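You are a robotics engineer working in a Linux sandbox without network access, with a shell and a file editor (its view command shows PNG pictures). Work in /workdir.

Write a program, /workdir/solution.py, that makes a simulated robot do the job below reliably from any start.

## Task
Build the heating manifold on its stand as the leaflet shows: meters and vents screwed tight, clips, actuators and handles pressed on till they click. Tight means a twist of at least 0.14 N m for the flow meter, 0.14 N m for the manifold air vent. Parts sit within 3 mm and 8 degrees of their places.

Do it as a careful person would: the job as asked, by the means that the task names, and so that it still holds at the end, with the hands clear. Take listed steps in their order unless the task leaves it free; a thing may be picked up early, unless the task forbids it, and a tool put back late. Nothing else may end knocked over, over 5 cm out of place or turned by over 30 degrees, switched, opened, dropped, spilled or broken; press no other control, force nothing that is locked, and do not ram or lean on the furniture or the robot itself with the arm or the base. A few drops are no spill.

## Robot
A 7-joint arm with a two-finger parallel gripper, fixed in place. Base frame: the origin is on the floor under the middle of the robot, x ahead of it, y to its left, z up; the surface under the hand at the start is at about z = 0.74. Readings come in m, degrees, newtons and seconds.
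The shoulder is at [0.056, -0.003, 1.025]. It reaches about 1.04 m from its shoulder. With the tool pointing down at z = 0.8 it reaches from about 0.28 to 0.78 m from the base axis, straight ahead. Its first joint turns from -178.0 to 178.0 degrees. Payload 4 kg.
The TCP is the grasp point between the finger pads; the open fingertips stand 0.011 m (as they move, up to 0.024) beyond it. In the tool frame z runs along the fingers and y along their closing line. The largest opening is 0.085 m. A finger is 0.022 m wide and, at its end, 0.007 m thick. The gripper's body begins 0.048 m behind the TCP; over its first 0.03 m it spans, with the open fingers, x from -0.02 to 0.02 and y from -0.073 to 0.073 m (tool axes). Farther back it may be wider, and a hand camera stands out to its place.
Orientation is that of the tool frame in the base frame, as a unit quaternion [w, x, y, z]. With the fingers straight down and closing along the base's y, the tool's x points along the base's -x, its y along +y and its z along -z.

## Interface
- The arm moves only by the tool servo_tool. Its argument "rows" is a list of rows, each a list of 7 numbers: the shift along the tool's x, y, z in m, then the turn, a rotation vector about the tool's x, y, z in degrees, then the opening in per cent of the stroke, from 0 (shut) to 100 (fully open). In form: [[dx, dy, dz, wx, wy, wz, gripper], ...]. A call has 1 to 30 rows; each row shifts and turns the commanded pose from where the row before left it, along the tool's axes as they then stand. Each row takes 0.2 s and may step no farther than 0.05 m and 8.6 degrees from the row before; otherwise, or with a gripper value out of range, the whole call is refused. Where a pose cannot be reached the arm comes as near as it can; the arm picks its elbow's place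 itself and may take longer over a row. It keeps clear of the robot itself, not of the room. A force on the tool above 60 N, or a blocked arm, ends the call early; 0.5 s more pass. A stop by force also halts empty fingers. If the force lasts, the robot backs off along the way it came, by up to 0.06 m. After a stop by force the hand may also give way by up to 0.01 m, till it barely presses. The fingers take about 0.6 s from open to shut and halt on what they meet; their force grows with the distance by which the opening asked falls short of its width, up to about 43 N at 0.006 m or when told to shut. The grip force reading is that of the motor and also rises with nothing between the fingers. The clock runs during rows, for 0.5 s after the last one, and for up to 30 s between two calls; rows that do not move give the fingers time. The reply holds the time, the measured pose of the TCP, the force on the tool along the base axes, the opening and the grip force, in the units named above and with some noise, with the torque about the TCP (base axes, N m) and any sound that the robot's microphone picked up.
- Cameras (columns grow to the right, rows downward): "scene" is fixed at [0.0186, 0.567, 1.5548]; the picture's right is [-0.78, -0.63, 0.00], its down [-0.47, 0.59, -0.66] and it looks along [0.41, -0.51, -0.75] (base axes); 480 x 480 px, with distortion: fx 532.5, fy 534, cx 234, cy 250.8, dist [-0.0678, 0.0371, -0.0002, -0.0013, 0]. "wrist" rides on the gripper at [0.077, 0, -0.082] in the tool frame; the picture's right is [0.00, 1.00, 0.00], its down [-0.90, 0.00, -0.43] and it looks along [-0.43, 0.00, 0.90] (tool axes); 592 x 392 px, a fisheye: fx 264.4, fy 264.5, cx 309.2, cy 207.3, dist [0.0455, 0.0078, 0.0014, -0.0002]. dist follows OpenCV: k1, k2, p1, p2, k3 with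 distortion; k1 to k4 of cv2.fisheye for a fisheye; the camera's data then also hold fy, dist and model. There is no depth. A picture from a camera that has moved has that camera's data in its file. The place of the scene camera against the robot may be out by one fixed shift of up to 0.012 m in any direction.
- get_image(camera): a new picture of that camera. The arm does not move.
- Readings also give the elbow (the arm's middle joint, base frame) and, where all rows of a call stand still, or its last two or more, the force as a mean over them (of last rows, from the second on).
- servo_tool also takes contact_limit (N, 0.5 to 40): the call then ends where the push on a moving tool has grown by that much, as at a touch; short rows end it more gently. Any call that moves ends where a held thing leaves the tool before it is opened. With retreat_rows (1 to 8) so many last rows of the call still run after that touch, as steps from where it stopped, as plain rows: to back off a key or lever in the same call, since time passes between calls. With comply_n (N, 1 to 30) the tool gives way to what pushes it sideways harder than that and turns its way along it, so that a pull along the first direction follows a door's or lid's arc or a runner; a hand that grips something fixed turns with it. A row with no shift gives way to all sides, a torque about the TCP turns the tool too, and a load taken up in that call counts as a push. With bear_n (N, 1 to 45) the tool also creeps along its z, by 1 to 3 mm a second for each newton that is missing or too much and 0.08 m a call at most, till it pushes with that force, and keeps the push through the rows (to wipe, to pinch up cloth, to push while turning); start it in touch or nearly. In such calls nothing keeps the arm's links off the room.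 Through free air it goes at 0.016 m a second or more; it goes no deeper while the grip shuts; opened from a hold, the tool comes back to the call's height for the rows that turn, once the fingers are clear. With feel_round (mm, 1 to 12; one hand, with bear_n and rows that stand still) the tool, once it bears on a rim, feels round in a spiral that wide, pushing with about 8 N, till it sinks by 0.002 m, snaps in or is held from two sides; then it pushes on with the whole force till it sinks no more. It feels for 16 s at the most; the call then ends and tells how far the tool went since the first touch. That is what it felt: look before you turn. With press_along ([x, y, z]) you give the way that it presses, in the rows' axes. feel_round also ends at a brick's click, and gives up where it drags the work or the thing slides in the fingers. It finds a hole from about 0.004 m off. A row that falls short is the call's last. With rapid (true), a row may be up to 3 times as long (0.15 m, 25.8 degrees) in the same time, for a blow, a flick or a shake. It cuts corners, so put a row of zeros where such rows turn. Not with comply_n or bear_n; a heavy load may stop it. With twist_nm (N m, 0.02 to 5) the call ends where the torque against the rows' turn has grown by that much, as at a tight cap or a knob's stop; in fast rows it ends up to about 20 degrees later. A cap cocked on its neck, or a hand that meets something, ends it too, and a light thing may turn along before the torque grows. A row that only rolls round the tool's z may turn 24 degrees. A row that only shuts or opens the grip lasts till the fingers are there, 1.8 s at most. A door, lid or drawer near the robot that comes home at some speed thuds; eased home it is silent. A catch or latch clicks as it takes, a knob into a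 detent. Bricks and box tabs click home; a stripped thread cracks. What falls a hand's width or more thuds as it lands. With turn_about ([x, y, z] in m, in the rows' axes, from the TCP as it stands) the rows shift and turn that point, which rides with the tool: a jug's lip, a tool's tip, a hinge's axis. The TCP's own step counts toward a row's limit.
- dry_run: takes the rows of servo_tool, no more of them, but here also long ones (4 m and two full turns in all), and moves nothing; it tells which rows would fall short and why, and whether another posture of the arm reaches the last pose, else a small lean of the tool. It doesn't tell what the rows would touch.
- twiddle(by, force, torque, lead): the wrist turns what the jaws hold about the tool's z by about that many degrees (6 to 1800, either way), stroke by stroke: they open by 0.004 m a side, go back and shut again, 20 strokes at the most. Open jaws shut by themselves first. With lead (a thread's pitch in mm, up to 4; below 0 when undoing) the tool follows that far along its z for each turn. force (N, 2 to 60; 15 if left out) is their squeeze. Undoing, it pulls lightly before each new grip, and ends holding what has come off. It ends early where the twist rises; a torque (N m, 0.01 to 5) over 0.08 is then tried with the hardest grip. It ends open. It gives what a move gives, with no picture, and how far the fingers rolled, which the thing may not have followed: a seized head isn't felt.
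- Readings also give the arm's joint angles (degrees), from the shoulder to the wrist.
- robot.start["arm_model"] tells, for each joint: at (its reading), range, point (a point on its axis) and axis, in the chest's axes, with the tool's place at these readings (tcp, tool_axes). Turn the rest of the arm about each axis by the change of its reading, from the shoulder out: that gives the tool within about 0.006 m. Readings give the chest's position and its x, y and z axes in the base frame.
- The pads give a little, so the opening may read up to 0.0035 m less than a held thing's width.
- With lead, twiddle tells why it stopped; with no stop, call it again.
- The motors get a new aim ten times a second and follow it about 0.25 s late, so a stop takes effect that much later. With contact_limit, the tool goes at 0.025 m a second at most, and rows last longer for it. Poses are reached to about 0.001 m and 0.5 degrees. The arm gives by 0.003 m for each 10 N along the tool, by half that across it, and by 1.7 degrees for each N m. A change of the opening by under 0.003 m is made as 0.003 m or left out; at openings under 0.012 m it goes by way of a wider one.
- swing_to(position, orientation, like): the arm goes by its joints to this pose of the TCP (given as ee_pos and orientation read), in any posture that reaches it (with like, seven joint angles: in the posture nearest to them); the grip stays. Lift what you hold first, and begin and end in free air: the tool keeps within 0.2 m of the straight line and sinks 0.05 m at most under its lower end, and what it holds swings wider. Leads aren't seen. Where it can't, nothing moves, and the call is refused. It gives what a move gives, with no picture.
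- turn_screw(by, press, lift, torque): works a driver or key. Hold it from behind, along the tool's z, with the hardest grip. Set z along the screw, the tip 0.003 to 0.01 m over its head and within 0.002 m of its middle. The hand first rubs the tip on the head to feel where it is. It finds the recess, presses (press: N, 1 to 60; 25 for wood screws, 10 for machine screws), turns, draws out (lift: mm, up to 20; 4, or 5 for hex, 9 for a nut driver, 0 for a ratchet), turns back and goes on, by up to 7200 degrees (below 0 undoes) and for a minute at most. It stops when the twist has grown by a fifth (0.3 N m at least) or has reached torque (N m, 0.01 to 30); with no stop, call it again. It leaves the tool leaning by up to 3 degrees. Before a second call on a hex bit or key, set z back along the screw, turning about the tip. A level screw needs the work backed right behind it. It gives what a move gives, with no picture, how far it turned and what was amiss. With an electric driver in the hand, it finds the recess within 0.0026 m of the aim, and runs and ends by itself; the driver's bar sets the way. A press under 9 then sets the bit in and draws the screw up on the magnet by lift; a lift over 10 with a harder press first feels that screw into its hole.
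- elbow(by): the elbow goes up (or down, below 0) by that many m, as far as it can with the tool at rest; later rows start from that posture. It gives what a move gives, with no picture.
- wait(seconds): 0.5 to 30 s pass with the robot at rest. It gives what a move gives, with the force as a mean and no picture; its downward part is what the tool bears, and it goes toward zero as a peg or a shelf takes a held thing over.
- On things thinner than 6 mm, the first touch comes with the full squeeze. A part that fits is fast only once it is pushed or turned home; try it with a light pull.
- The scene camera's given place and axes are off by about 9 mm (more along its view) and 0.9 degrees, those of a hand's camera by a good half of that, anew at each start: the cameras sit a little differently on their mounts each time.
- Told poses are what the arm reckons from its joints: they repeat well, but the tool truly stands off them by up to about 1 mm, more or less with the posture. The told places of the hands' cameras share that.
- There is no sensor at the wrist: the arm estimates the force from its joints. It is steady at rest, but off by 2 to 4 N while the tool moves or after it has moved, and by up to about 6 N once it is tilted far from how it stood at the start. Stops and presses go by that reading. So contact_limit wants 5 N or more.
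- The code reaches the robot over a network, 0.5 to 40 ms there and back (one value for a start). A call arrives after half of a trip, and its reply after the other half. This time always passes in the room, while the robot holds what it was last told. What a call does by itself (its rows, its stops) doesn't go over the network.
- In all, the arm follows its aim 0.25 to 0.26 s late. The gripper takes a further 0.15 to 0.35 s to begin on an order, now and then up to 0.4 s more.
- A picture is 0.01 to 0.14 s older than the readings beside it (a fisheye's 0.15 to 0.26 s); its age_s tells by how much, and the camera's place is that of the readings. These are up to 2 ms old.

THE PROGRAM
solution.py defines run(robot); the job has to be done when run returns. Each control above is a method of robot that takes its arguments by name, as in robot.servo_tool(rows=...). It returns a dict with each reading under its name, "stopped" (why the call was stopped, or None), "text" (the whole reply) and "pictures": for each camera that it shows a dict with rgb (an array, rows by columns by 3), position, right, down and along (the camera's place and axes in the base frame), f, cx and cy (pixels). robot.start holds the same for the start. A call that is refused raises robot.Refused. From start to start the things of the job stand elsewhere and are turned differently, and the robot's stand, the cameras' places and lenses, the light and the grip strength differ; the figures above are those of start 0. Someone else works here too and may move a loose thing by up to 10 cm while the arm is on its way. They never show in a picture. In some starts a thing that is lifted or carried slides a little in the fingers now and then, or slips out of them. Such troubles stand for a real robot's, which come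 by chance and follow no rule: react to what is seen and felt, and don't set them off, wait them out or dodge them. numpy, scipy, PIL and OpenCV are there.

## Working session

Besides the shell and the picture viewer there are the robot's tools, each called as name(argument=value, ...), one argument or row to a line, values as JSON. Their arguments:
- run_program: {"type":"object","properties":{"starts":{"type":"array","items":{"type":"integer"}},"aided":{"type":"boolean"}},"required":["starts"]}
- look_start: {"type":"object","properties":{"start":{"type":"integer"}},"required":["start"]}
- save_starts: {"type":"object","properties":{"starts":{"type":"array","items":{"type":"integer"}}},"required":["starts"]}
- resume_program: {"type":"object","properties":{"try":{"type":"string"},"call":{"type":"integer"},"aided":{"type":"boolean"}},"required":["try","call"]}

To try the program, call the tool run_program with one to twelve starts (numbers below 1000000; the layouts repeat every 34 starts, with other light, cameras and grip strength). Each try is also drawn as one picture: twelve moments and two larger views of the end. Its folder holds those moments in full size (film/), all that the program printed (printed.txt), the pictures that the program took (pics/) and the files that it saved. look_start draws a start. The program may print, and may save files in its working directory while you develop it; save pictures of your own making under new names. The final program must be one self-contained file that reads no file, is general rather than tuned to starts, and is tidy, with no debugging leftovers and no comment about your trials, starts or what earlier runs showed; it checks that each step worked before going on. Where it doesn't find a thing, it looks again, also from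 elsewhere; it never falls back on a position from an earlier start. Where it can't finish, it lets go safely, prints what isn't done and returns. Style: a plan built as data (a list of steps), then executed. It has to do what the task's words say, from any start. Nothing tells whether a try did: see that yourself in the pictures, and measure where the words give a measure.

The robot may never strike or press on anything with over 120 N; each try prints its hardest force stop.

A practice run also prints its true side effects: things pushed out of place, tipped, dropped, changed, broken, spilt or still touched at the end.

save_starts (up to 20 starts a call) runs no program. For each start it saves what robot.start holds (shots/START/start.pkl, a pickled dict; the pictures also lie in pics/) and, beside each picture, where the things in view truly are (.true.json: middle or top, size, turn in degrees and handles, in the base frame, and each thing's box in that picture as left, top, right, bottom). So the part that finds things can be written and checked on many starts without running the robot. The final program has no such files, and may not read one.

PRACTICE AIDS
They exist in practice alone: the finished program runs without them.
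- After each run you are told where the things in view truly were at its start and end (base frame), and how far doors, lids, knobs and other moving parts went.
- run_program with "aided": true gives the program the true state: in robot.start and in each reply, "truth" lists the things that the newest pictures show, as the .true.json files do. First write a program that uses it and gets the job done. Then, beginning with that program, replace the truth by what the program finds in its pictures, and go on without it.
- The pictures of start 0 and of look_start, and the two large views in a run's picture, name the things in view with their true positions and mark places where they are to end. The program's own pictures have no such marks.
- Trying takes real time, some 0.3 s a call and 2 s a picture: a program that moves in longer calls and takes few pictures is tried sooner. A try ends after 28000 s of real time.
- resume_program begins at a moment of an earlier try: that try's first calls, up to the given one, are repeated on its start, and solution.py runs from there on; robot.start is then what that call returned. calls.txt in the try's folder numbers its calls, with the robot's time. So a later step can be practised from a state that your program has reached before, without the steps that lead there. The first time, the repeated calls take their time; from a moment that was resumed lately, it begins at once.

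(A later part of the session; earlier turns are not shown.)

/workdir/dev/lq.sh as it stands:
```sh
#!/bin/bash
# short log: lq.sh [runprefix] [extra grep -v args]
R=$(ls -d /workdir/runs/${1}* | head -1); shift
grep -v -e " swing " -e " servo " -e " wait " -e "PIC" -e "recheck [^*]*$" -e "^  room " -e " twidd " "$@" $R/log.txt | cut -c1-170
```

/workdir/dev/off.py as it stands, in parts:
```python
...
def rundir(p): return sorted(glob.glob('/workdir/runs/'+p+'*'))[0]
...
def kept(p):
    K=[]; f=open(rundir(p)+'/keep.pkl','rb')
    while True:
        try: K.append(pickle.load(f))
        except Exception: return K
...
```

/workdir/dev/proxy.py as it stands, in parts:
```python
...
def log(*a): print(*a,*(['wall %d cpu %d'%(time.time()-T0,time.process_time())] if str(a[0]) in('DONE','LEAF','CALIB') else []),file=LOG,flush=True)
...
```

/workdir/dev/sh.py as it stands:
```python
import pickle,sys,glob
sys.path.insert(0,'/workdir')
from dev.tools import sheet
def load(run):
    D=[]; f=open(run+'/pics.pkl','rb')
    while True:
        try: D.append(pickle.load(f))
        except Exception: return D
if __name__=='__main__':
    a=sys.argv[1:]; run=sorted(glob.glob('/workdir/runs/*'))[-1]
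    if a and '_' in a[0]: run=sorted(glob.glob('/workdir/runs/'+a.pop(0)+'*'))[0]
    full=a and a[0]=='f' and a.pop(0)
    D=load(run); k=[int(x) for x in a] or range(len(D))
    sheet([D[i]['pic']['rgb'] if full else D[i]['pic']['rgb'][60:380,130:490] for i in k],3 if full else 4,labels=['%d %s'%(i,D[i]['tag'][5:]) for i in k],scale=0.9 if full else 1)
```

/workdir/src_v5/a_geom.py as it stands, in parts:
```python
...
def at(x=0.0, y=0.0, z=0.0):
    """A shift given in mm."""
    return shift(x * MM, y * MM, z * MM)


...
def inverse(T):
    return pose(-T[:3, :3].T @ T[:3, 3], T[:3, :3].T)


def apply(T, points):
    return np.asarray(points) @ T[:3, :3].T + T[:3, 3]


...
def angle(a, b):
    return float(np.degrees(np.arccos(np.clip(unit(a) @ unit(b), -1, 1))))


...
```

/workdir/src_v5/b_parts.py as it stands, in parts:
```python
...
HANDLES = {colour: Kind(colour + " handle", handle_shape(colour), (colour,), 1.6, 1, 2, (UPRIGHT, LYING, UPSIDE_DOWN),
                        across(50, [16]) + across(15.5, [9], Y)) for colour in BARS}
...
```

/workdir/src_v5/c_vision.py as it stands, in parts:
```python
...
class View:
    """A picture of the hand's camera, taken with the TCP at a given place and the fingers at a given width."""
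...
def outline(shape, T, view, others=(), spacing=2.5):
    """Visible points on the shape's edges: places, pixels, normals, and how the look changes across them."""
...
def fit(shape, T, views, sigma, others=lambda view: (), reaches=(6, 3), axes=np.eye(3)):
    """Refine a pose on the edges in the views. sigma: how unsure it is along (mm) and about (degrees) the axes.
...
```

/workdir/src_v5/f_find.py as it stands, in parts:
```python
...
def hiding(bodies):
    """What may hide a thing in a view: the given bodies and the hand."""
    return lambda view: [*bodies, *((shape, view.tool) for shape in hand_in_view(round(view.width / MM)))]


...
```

```bash
cd /workdir; sed -n 1030,1070p runs/040_start57/log.txt | grep -v "settle" | cut -c1-170; sed -n 1075p runs/040_start57/log.txt | cut -c100-500; ./py dev/sh.py 040_start57 156 157 158 159 160 161
```

```text
  inhand blue handle 154 0.39 SLID 0.45 [-0.3 -0.  -0.4] -0.6
954 servo order<move<lower 1494.4 [ 459.9 -391.8  765.1] F [-1.1, -1.0, 1.1] w 0.05 18.3 stopped in row 9: TOUCH
955 servo order<hold<lower_to 1495.5 [ 459.8 -391.9  765.1] F [-1.1, -1.2, 0.9] w 0.05 17.9
  set blue handle True [ 0.1 -0.2  2. ] [-1.1 -1.2  0.9] heard: snapheard: thudheard: thud
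956 servo order<hold<jaws 1496.8 [ 459.8 -391.9  765.1] F [-1.1, -1.1, 0.6] w 0.0592 0.1
957 servo order<hold<let_go 1497.7 [ 459.8 -391.9  765.1] F [-1.1, -1.3, 0.7] w 0.0592 0.0
958 servo order<move<rise 1499.5 [ 459.3 -391.8  825.6] F [-2.0, -1.1, 1.1] w 0.0592 0.1
MOVE blue handle True cost 0.5 lean 0 0 w 0.05 [ 445. -400.  750.] [481. 132. 830.]
959 swing swing<travel<reach_round 1501.1 [ 442.1 -390.5  830.4] F [-0.1, -0.8, 0.3] q [-35, 53, 2, 67, 16, 74, -117] w 0.0592 0.0
960 swing swing<travel<reach_round 1502.9 [ 444.9 -400.3  814.3] F [-0.6, 0.8, 0.0] q [-45, 46, 2, 81, -2, 52, -102] w 0.0592 0.2
961 servo order<hold<jaws 1503.8 [ 444.8 -399.9  813.2] F [-0.7, 1.5, 0.0] w 0.062 0.0
963 PIC 157 view<reach_round<pick
  hover blue handle 0.16 1.06 [-1.  -0.1  0. ] 0.1
965 servo order<move<lower 1509.2 [ 445.  -400.   763.9] F [-0.5, 0.9, 0.5] w 0.062 0.1
966 servo order<hold<reach_round 1510.1 [ 444.9 -400.   763.8] F [-0.4, 0.9, 0.2] w 0.062 0.0
967 servo order<hold<jaws 1511.6 [ 445.  -400.   763.9] F [-0.5, 1.1, 0.3] w 0.05 18.0
968 servo order<hold<grip 1512.5 [ 445.  -400.   763.9] F [-0.5, 1.0, 0.5] w 0.05 18.1
970 PIC 158 view<pick<set_on
971 servo order<move<pick 1515.1 [ 444.9 -400.   779.1] F [0.4, 0.0, 0.5] w 0.05 18.2
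972 servo order<move<rise 1516.5 [ 445.2 -400.6  818.8] F [-0.8, -0.3, -0.3] w 0.05 18.2
973 swing swing<travel<carry 1521.5 [ 480.1  132.  1082.3] F [-0.2, 1.1, 0.0] q [16, 18, -1, 78, 0, 84, -18] w 0.05 18.4
974 servo order<move<travel 1524.2 [480.8 131.5 881.3] F [-0.4, 0.3, 0.5] w 0.05 18.1
976 PIC 159 view<look_at_load<carry
  inhand blue handle 168 0.55
  refit return bar 0.46 [ 0.2 -0.1  0. ] 0.03
978 servo order<move<lower 1528.1 [481.2 131.7 862.4] F [-1.4, 0.7, -1.1] w 0.05 18.2 stopped in row 6: TOUCH
979 servo order<hold<lower_to 1529.2 [481.3 131.7 862.7] F [-1.5, 0.6, -1.2] w 0.05 17.8
  set blue handle True [ 0.4 -0.1  8.7] [-1.5  0.6 -1.2] 
980 servo order<move<rise 1530.3 [481.3 131.8 882.1] F [-0.7, -0.9, -1.1] w 0.05 17.7
981 servo order<move<travel 1531.4 [480.7 131.5 922.2] F [-0.4, 1.0, -0.9] w 0.05 17.8
982 swing swing<travel<carry 1532.2 [480.7 131.5 921.9] F [-0.2, 0.9, -0.8] q [16, 25, -2, 98, 1, 56, -18] w 0.05 17.5
983 servo order<move<travel 1533.5 [480.9 131.9 881.8] F [-0.3, 0.1, -0.8] w 0.05 17.3
985 PIC 160 view<look_at_load<carry
  inhand blue handle 168 0.4 SLID 0.55 [-1.  0. -1.] 16.7
  refit return bar 0.46 [ 0.1 -0.2 -0. ] 0.03
eel_round=3 the tool went since the first touch: [0.0017, -0.0004, -0.0106] stopped in row 10: it sank and bears again, or is held from two sides; the commanded pose is now the measured one
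```

View /workdir/tmp/m.png

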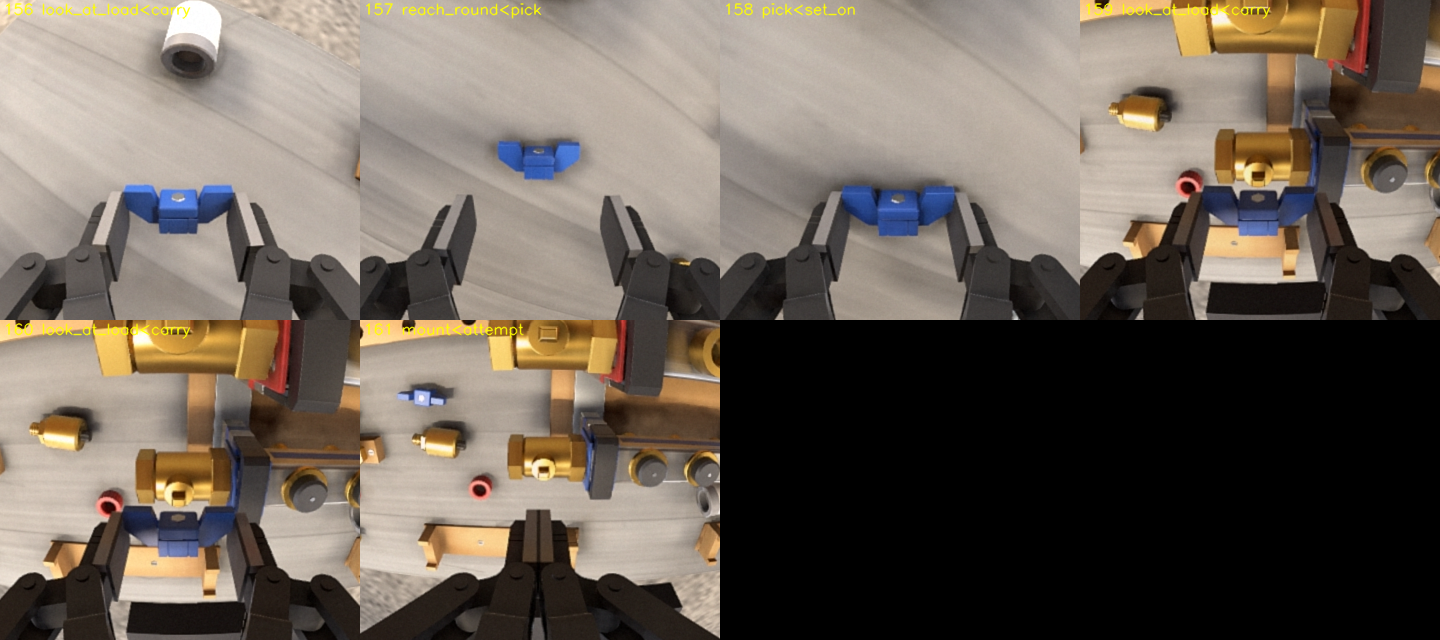

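```bash
cd /workdir; sed -n 985,1031p runs/040_start57/log.txt | grep -v "settle\|servo\|swing" | cut -c1-170; cat > tmp/z.py <<'E'
from dev.off import *
D=load(rundir('040_start57')); K=kept('040_start57')
for i in range(152,162): print(i,D[i]['tag'],np.round(D[i]['p']*1000,1),[(t['centre'],t['yaw'],t['tilt']) for t in D[i]['truth'] if 'blue' in t['name']])
rec=[k for k in K if k[1]=='scene' and k[0]<156][-1]; m=rec[3]
for k in K:
    if 154<=k[0]<=160 and k[1] in('grip','inhand'): 
        v=View(D[k[0]]['pic'],D[k[0]]['p'],D[k[0]]['w'],m); H=k[3] if k[1]=='grip' else k[4]
        print(k[0],k[1],apply(v.tool@H,HANDLES['blue'].shape.centre)*1000, angle((v.tool@H)[:3,2],Z))
        if k[0]==158: T=v.tool@H
ims=[]
for i in (157,158):
    v=View(D[i]['pic'],D[i]['p'],D[i]['w'],m); im=cv2.resize(v.rgb,None,fx=5,fy=5,interpolation=cv2.INTER_CUBIC)
    sh=HANDLES['blue'].shape
    for off in (-4,-3,-2,-1,0,1,2,3,4):
        T2,s=fit(sh,T@at(0,off),[v],(.3,.3,0,0,0,1),hiding([]),(3,)); print(i,off,round(s,2),np.round((inverse(T)@T2)[:3,3]*1000,1))
    p=outline(sh,T,v,[],1.5)[1]
    for q in p: cv2.circle(im,tuple(np.int32(q*5+2)),1,(255,255,0),-1)
    c=np.int32(p.mean(0)*5); ims.append(im[c[1]-250:c[1]+250,c[0]-380:c[0]+380])
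cv2.imwrite('tmp/m.png',np.hstack(ims)[...,::-1])
E
./py -m tmp.z
```

```text
  hover blue handle 0.23 1.14 [ 1.   2.4 -0. ] 0.3
912 PIC 152 view<pick<shift_thing
  grip blue handle 0.04 0.22 -4.7
917 PIC 153 view<look_at_load<carry
  inhand blue handle 34 0.48
  set blue handle True [-0.4 -0.7  0.6] [-1.  -0.5  0.1] heard: snapheard: thudheard: thud
MOVE blue handle False cost 2.9 lean 44 45 w 0.05 [ 445. -400.  747.] [ 445. -400.  740.]
931 PIC 154 view<reach_round<pick
  hover blue handle 0.43 1.04 [-1.6 -3.1 -0. ] 1.5
943 PIC 155 view<pick<shift_thing
949 PIC 156 view<look_at_load<carry
  inhand blue handle 154 0.39 SLID 0.45 [-0.3 -0.  -0.4] -0.6
152 view<pick<shift_thing [ 541.5 -449.2  762.6] []
153 view<look_at_load<carry [ 442.9 -405.1  796.7] []
154 view<reach_round<pick [ 438.6 -411.8  813.2] []
155 view<pick<shift_thing [ 437.5 -414.7  764.5] []
156 view<look_at_load<carry [ 459.5 -391.4  798. ] []
157 view<reach_round<pick [ 444.9 -399.9  813.3] []
158 view<pick<set_on [ 445.  -400.   763.9] []
159 view<look_at_load<carry [481.  131.7 881.8] []
160 view<look_at_load<carry [481.  132.  882.2] []
161 view<mount<attempt [481.9 135.9 919.9] []
155 grip [ 444.31 -403.65  747.32] 89.90169991727683
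156 inhand [ 445.09 -399.72  785.03] 0.5243910710603553
158 grip [ 445.24 -399.88  750.34] 0.08029621259148179
159 inhand [480.71 131.73 868.24] 0.14527230343919376
160 inhand [479.64 132.03 869.5 ] 16.652780524632114
157 -4 0.13 [-0.2 -4.1  0. ]
157 -3 0.15 [-0.2 -2.6  0. ]
157 -2 0.24 [-0.2 -1.4  0. ]
157 -1 0.25 [-0.3 -1.   0. ]
157 0 0.23 [-0.2 -0.8  0. ]
157 1 0.12 [-0.3  0.6  0. ]
157 2 0.11 [-0.2  2.2  0. ]
157 3 0.14 [-0.3  3.4  0. ]
157 4 0.14 [-0.3  3.9  0. ]
158 -4 0.13 [-0.  -4.2  0. ]
158 -3 0.14 [-0.1 -2.4  0. ]
158 -2 0.27 [-0.1 -0.9 -0. ]
158 -1 0.3 [-0.1 -0.6  0. ]
158 0 0.29 [-0.1 -0.5  0. ]
158 1 0.21 [-0.1 -0.1  0. ]
158 2 0.13 [-0.1  2.1  0. ]
158 3 0.12 [-0.1  2.9  0. ]
158 4 0.12 [-0.1  4.3  0. ]
```

View /workdir/tmp/m.png

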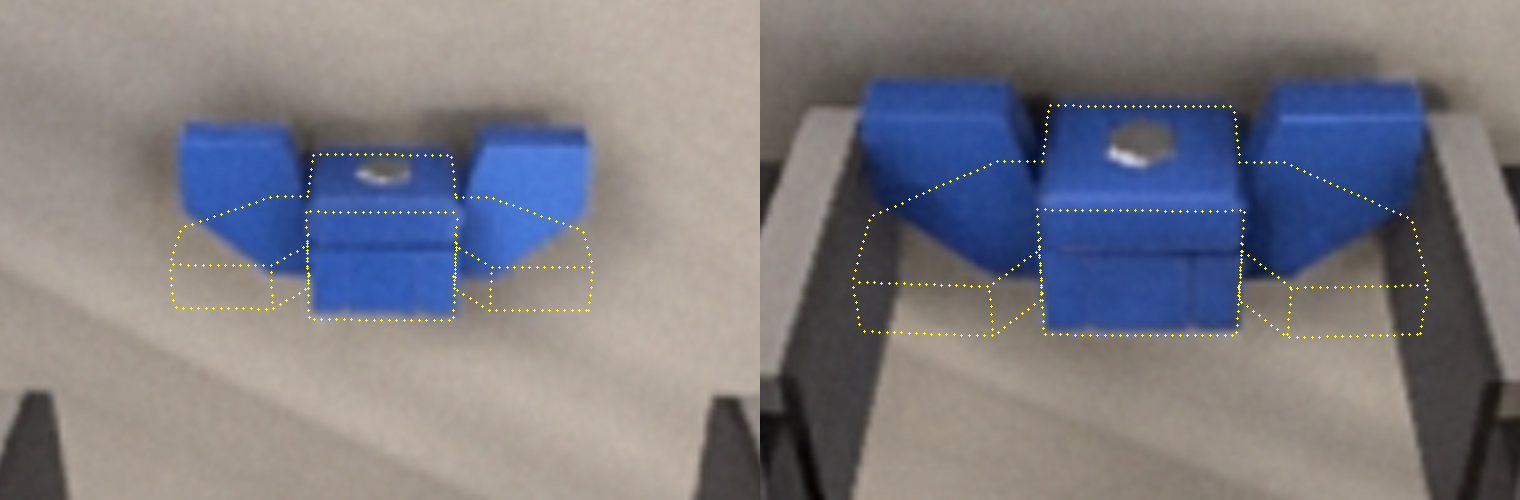

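```bash
cd /workdir; dev/lq.sh 040_start57 | grep -n "blue handle\|SETBACK" | head -30 | cut -c1-150; cat > tmp/z.py <<'E'
import glob,re,collections,numpy as np
H=collections.defaultdict(list); R=collections.defaultdict(list); low=[]
for r in sorted(glob.glob('runs/03[89]*')+glob.glob('runs/040*')):
    pic=0
    for l in open(r+'/log.txt'):
        m=re.match(r'\d+ PIC (\d+)',l)
        if m: pic=int(m[1])
        m=re.match(r'  hover ([a-z ]+) ([\d.]+) ([\d.]+)',l)
        if m:
            H[m[1]].append(float(m[2]))
            if float(m[2])<0.4: low.append((r[5:],pic,l.strip()))
        m=re.match(r'  recheck ([a-z ]+) \* ([\d.]+)',l)
        if m: R[m[1]].append(float(m[2]))
for k in H: print(k,len(H[k]),np.round(np.percentile(H[k],[1,5,10,25,50]),2),'recheck',np.round(np.percentile(R[k],[1,5,10,25,50]),2))
for x in low: print(*x)
E
./py tmp/z.py
```

```text
12:  FIND blue handle 1 [(1.2, 559, -204, 748)]
30:SETBACK stopped in row 5: the held thing left the tool; the commanded pose is now the measured one 
43:SETBACK stopped in row 4: the held thing left the tool; the commanded pose is now the measured one 
88:SETBACK the fingers meet something 
123:  recheck blue handle * 1.25 2.26 [-0.3  0.2  0. ]
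124:MOVE blue handle False cost 1.1 lean 15 15 w 0.05 [ 559. -204.  748.] [ 556. -245.  747.]
125:  hover blue handle 1.07 1.14 [0.5 0.4 0. ] 0.2
126:  inhand blue handle 238 0.58
127:  set blue handle True [-0.2 -0.1  0.2] [-0.1  1.7 -0.3] heard: snap
128:MOVE blue handle False cost 10.3 lean 44 45 w 0.05 [ 565. -240.  747.] [ 565. -240.  740.]
129:  hover blue handle 0.58 1.02 [-2.4 -1.6  0. ] 0.2
130:  inhand blue handle 202 0.61
131:  set blue handle True [-0.1  0.  -0.4] [ 2.5  0.2 -3.2] heard: snap
132:MOVE blue handle True cost 0.4 lean 0 0 w 0.05 [ 565. -240.  750.] [481. 132. 830.]
133:  hover blue handle 1.07 1.04 [-0.3 -0.6  0. ] 0.1
134:SETBACK the held thing left the tool; the commanded pose is now the measured one 
135:  seated? blue handle 0.0
136:  FIND blue handle 1 [(1.15, 575, -158, 748)]
137:  searched blue handle [[158.0, 50.0, 8.0, 90]]
138:  recheck blue handle * 1.18 2.19 [-0.2 -0.3 -0. ]
139:MOVE blue handle False cost 2.5 lean 30 30 w 0.05 [ 575. -158.  748.] [ 445. -331.  747.]
140:SETBACK stopped in row 8: the force on the tool passed its limit at 77 N (the readings are from after the stop); the commanded pose is now the mea
141:  recheck blue handle * 1.24 2.25 [ 0.   0.1 -0. ]
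142:MOVE blue handle False cost 3.3 lean 50 50 w 0.05 [ 575. -158.  748.] [ 560. -289.  747.]
143:  hover blue handle 1.06 1.01 [ 0.2 -0.7 -0. ] 0.0
144:  inhand blue handle 156 0.66
145:  set blue handle True [ 0.1 -0.1  0.1] [ 2.5  1.  -4.3] heard: snapheard: thud
146:MOVE blue handle False cost 3.0 lean 54 35 w 0.05 [ 565. -280.  747.] [ 565. -240.  740.]
147:  hover blue handle 0.95 1.08 [ 0.1 -0.1 -0. ] 0.3
148:  inhand blue handle 205 0.58
flow meter 222 [0.08 0.27 0.45 0.71 1.02] recheck [0.2  0.78 0.85 1.11 1.31]
return bar 30 [0.08 0.4  0.55 1.01 1.99] recheck [0.21 0.71 0.83 1.19 1.85]
flow bar 29 [0.88 0.94 0.99 1.15 1.23] recheck [0.13 0.59 0.93 1.15 1.37]
air vent 147 [0.   0.17 0.5  0.73 0.96] recheck [0.   0.04 0.9  0.99 1.11]
saddle clip 285 [0.2  0.38 0.48 0.68 0.93] recheck [0.   0.08 0.5  0.78 1.11]
blue handle 76 [0.21 0.54 0.64 0.92 1.04] recheck [0.   0.   0.08 1.14 1.22]
red handle 73 [0.65 0.77 0.86 1.03 1.09] recheck [0.   0.02 0.62 1.27 1.32]
lock ring 94 [0.   0.82 0.94 1.03 1.09] recheck [0.   1.15 1.23 1.31 1.4 ]
actuator 175 [0.05 0.18 0.31 0.53 0.81] recheck [0.28 0.66 0.73 0.96 1.13]
038_start15 29 hover return bar 0.0 0.82 [ 1.9  1.1 -0. ] 0.1
038_start16 40 hover return bar 0.28 0.68 [-0.  0. -0.] 0.1
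038_start21 28 hover saddle clip 0.0 0.8 [-1.5 -1.8 -0. ] 0.5
038_start21 140 hover flow meter 0.06 0.97 [0.1 0.2 0. ] 0.0
038_start21 150 hover flow meter 0.27 1.03 [-0.4  0.5 -0. ] 0.1
038_start21 157 hover lock ring 0.0 0.0 [0. 0. 0.] 0.0
038_start21 185 hover air vent 0.16 0.98 [-2.   0.6 -0. ] 0.0
038_start32 64 hover saddle clip 0.26 0.77 [0.2 0.2 0. ] 0.1
038_start32 76 hover saddle clip 0.25 0.84 [-0.2  0.8 -0. ] 0.1
038_start4 182 hover air vent 0.0 0.99 [-3.6  1.   0. ] 1.7
038_start4 201 hover actuator 0.32 0.95 [-1.7  0.6 -0. ] 0.2
038_start4 204 hover actuator 0.21 0.95 [-0.2 -0.   0. ] 0.0
038_start4 211 hover actuator 0.31 0.97 [-0.4  0.4  0. ] 0.4
038_start4 223 hover actuator 0.08 0.98 [-0.4  2.9  0. ] 0.2
038_start4 226 hover actuator 0.11 0.98 [-0.1  0.6  0. ] 0.0
038_start6 213 hover air vent 0.23 0.96 [-0.  -0.8  0. ] 0.0
038_start7 207 hover air vent 0.23 0.98 [-1.7  2.2 -0. ] 0.0
038_start8 135 hover flow meter 0.16 0.98 [ 0.1  0.1 -0. ] 0.1
039_start37 69 hover saddle clip 0.33 0.63 [ 0.1 -1.   0. ] 0.1
039_start42 67 hover saddle clip 0.38 0.61 [ 0.3 -0.5 -0. ] 0.5
039_start44 142 hover flow meter 0.39 0.9 [ 0.5 -0.4 -0. ] 0.0
039_start44 162 hover flow meter 0.2 0.89 [ 0.2  0.1 -0. ] 0.0
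039_start44 207 hover actuator 0.21 0.95 [-0.2 -0.5  0. ] 0.0
039_start44 216 hover actuator 0.2 0.98 [-1.  -2.2  0. ] 0.2
039_start44 225 hover actuator 0.08 0.97 [ 0.1 -0.4  0. ] 0.2
039_start45 121 hover flow meter 0.0 1.1 [ 0.1  0.1 -0. ] 0.0
039_start45 127 hover flow meter 0.26 1.0 [ 0.3 -0.7  0. ] 0.2
039_start45 130 hover flow meter 0.07 0.9 [-0.9 -0.4 -0. ] 0.0
039_start45 134 hover flow meter 0.23 1.11 [ 0.3  0.1 -0. ] 0.1
039_start45 147 hover flow meter 0.24 0.91 [ 0.3  0.2 -0. ] 0.0
039_start45 193 hover actuator 0.18 0.95 [-0.2  0.1  0. ] 0.0
039_start45 205 hover actuator 0.2 0.97 [ 0.6 -0.3 -0. ] 0.1
039_start45 214 hover actuator 0.0 0.94 [ 0.1  0.2 -0. ] 0.6
039_start45 217 hover actuator 0.18 0.92 [-0.2  0.4  0. ] 0.2
039_start46 132 hover flow meter 0.29 1.0 [ 0.9  0.9 -0. ] 0.4
039_start46 159 hover flow meter 0.2 1.0 [ 0.4  0.1 -0. ] 0.0
039_start46 195 hover air vent 0.0 0.97 [-0.2 -0.2 -0. ] 0.9
039_start46 213 hover actuator 0.2 0.93 [0.2 0.8 0. ] 0.0
039_start46 223 hover actuator 0.24 0.99 [-0.3  0.3  0. ] 0.4
039_start46 232 hover actuator 0.39 0.97 [-0.3  0.1  0. ] 0.5
039_start47 52 hover saddle clip 0.39 0.58 [-0.1 -0.   0. ] 0.3
039_start47 180 hover actuator 0.2 1.04 [-0.4  0.   0. ] 0.0
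039_start47 183 hover actuator 0.35 0.98 [0.6 3.2 0. ] 0.1
039_start48 45 hover saddle clip 0.26 0.85 [ 0.3  0.  -0. ] 0.2
039_start48 81 hover saddle clip 0.26 0.62 [ 0. -0.  0.] 0.4
039_start48 165 hover air vent 0.0 0.89 [-1.1  1.7  0. ] 1.0
039_start51 38 hover blue handle 0.38 1.07 [-0.2 -1.4  0. ] 0.5
039_start52 62 hover saddle clip 0.14 0.64 [-1.1 -1.6  0. ] 0.5
039_start52 80 hover saddle clip 0.26 0.63 [-0.7  0.6  0. ] 0.1
039_start52 151 hover flow meter 0.12 0.92 [-0.9  0.5  0. ] 0.7
040_start53 53 hover saddle clip 0.11 0.69 [-0.2  2.3  0. ] 0.0
040_start53 65 hover saddle clip 0.39 0.77 [-1.   0.1  0. ] 0.2
040_start53 174 hover air vent 0.06 0.95 [0.4 0.1 0. ] 0.0
040_start53 185 hover actuator 0.16 0.96 [ 0.1 -0.1  0. ] 0.2
040_start53 188 hover actuator 0.31 0.92 [-0.2  0.6  0. ] 0.0
040_start54 81 hover saddle clip 0.21 0.68 [ 1. -1.  0.] 4.1
040_start54 201 hover actuator 0.0 0.95 [-1.  -1.2  0. ] 2.4
040_start56 138 hover lock ring 0.0 1.04 [-1.7 -0.1 -0. ] 0.0
040_start57 151 hover blue handle 0.23 1.14 [ 1.   2.4 -0. ] 0.3
040_start57 157 hover blue handle 0.16 1.06 [-1.  -0.1  0. ] 0.1
040_start57 176 hover flow meter 0.27 0.98 [ 0.1  0.1 -0. ] 0.0
040_start57 362 hover air vent 0.18 0.98 [-0.5 -0.2  0. ] 0.0
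040_start58 75 hover saddle clip 0.37 0.74 [-0.1 -0.5  0. ] 0.5
040_start58 140 hover flow meter 0.34 0.98 [0.3 0.5 0. ] 0.2
040_start58 188 hover actuator 0.18 0.96 [ 0.1  0.1 -0. ] 0.1
040_start59 107 hover flow meter 0.37 1.08 [ 0.3 -0.2 -0. ] 0.2
040_start59 130 hover flow meter 0.3 0.89 [-0.6 -1.2 -0. ] 0.0
040_start60 23 hover air vent 0.0 0.99 [-3.  0.  0.] 1.3
040_start60 153 hover saddle clip 0.38 0.85 [-0.2 -0.  -0. ] 0.1
040_start61 83 hover saddle clip 0.31 0.86 [ 0.  -0.3  0. ] 0.1
040_start61 121 hover saddle clip 0.36 0.6 [-0.3 -0.2  0. ] 0.0
040_start61 222 hover air vent 0.0 1.07 [ 0.9  1.  -0. ] 0.0
040_start61 237 hover air vent 0.0 1.05 [ 0.4 -2.8  0. ] 3.5
040_start61 249 hover actuator 0.07 0.94 [ 0.  -0.2  0. ] 0.2
040_start62 61 hover saddle clip 0.27 0.85 [-0.  -0.7  0. ] 0.3
```

```bash
cd /workdir; dev/lq.sh 040_start57 | sed -n 146,166p | cut -c1-150; ./py dev/sh.py 040_start57 146 147 148 149 150 151 152 153 154 155 156 157; grep "PIC 14[4-9]\|PIC 15[0-7]" runs/040_start57/log.txt | cut -c1-50
```

```text
MOVE blue handle False cost 3.0 lean 54 35 w 0.05 [ 565. -280.  747.] [ 565. -240.  740.]
  hover blue handle 0.95 1.08 [ 0.1 -0.1 -0. ] 0.3
  inhand blue handle 205 0.58
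  set blue handle True [ 0.1 -0.2  0.3] [ 2.1  1.1 -3.5] heard: snapheard: thud
MOVE blue handle True cost 0.4 lean 0 0 w 0.05 [ 565. -240.  750.] [481. 132. 830.]
  hover blue handle 1.1 1.04 [ 0.2 -1.5  0. ] 0.1
SETBACK stopped in row 6: the held thing left the tool; the commanded pose is now the measured one 
  FIND blue handle 1 [(0.62, 541, -448, 751)]
  FIND blue handle 1 [(0.49, 543, -445, 748)]
  FIND blue handle 1 [(0.71, 542, -446, 748)]
  searched blue handle [[446.0, 17.0, 8.0, 90]]
  recheck blue handle * 0.69 2.21 [-0.1  0.3  0. ]
MOVE blue handle False cost 1.0 lean 0 0 w 0.05 [ 542. -446.  748.] [ 450. -391.  747.]
  hover blue handle 0.23 1.14 [ 1.   2.4 -0. ] 0.3
  grip blue handle 0.04 0.22 -4.7
  inhand blue handle 34 0.48
  set blue handle True [-0.4 -0.7  0.6] [-1.  -0.5  0.1] heard: snapheard: thudheard: thud
MOVE blue handle False cost 2.9 lean 44 45 w 0.05 [ 445. -400.  747.] [ 445. -400.  740.]
  hover blue handle 0.43 1.04 [-1.6 -3.1 -0. ] 1.5
  inhand blue handle 154 0.39 SLID 0.45 [-0.3 -0.  -0.4] -0.6
  set blue handle True [ 0.1 -0.2  2. ] [-1.1 -1.2  0.9] heard: snapheard: thudheard: thud
875 PIC 144 view<pick<set_on
885 PIC 145 view<look_at<look_round
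888 PIC 146 view<look_at<look_round
891 PIC 147 view<look_at<take_stock
894 PIC 148 view<look_at<take_stock
897 PIC 149 view<look_at<look_round
900 PIC 150 view<look_at<look_round
905 PIC 151 view<reach_round<pick
912 PIC 152 view<pick<shift_thing
917 PIC 153 view<look_at_load<carry
931 PIC 154 view<reach_round<pick
943 PIC 155 view<pick<shift_thing
949 PIC 156 view<look_at_load<carry
963 PIC 157 view<reach_round<pick
```

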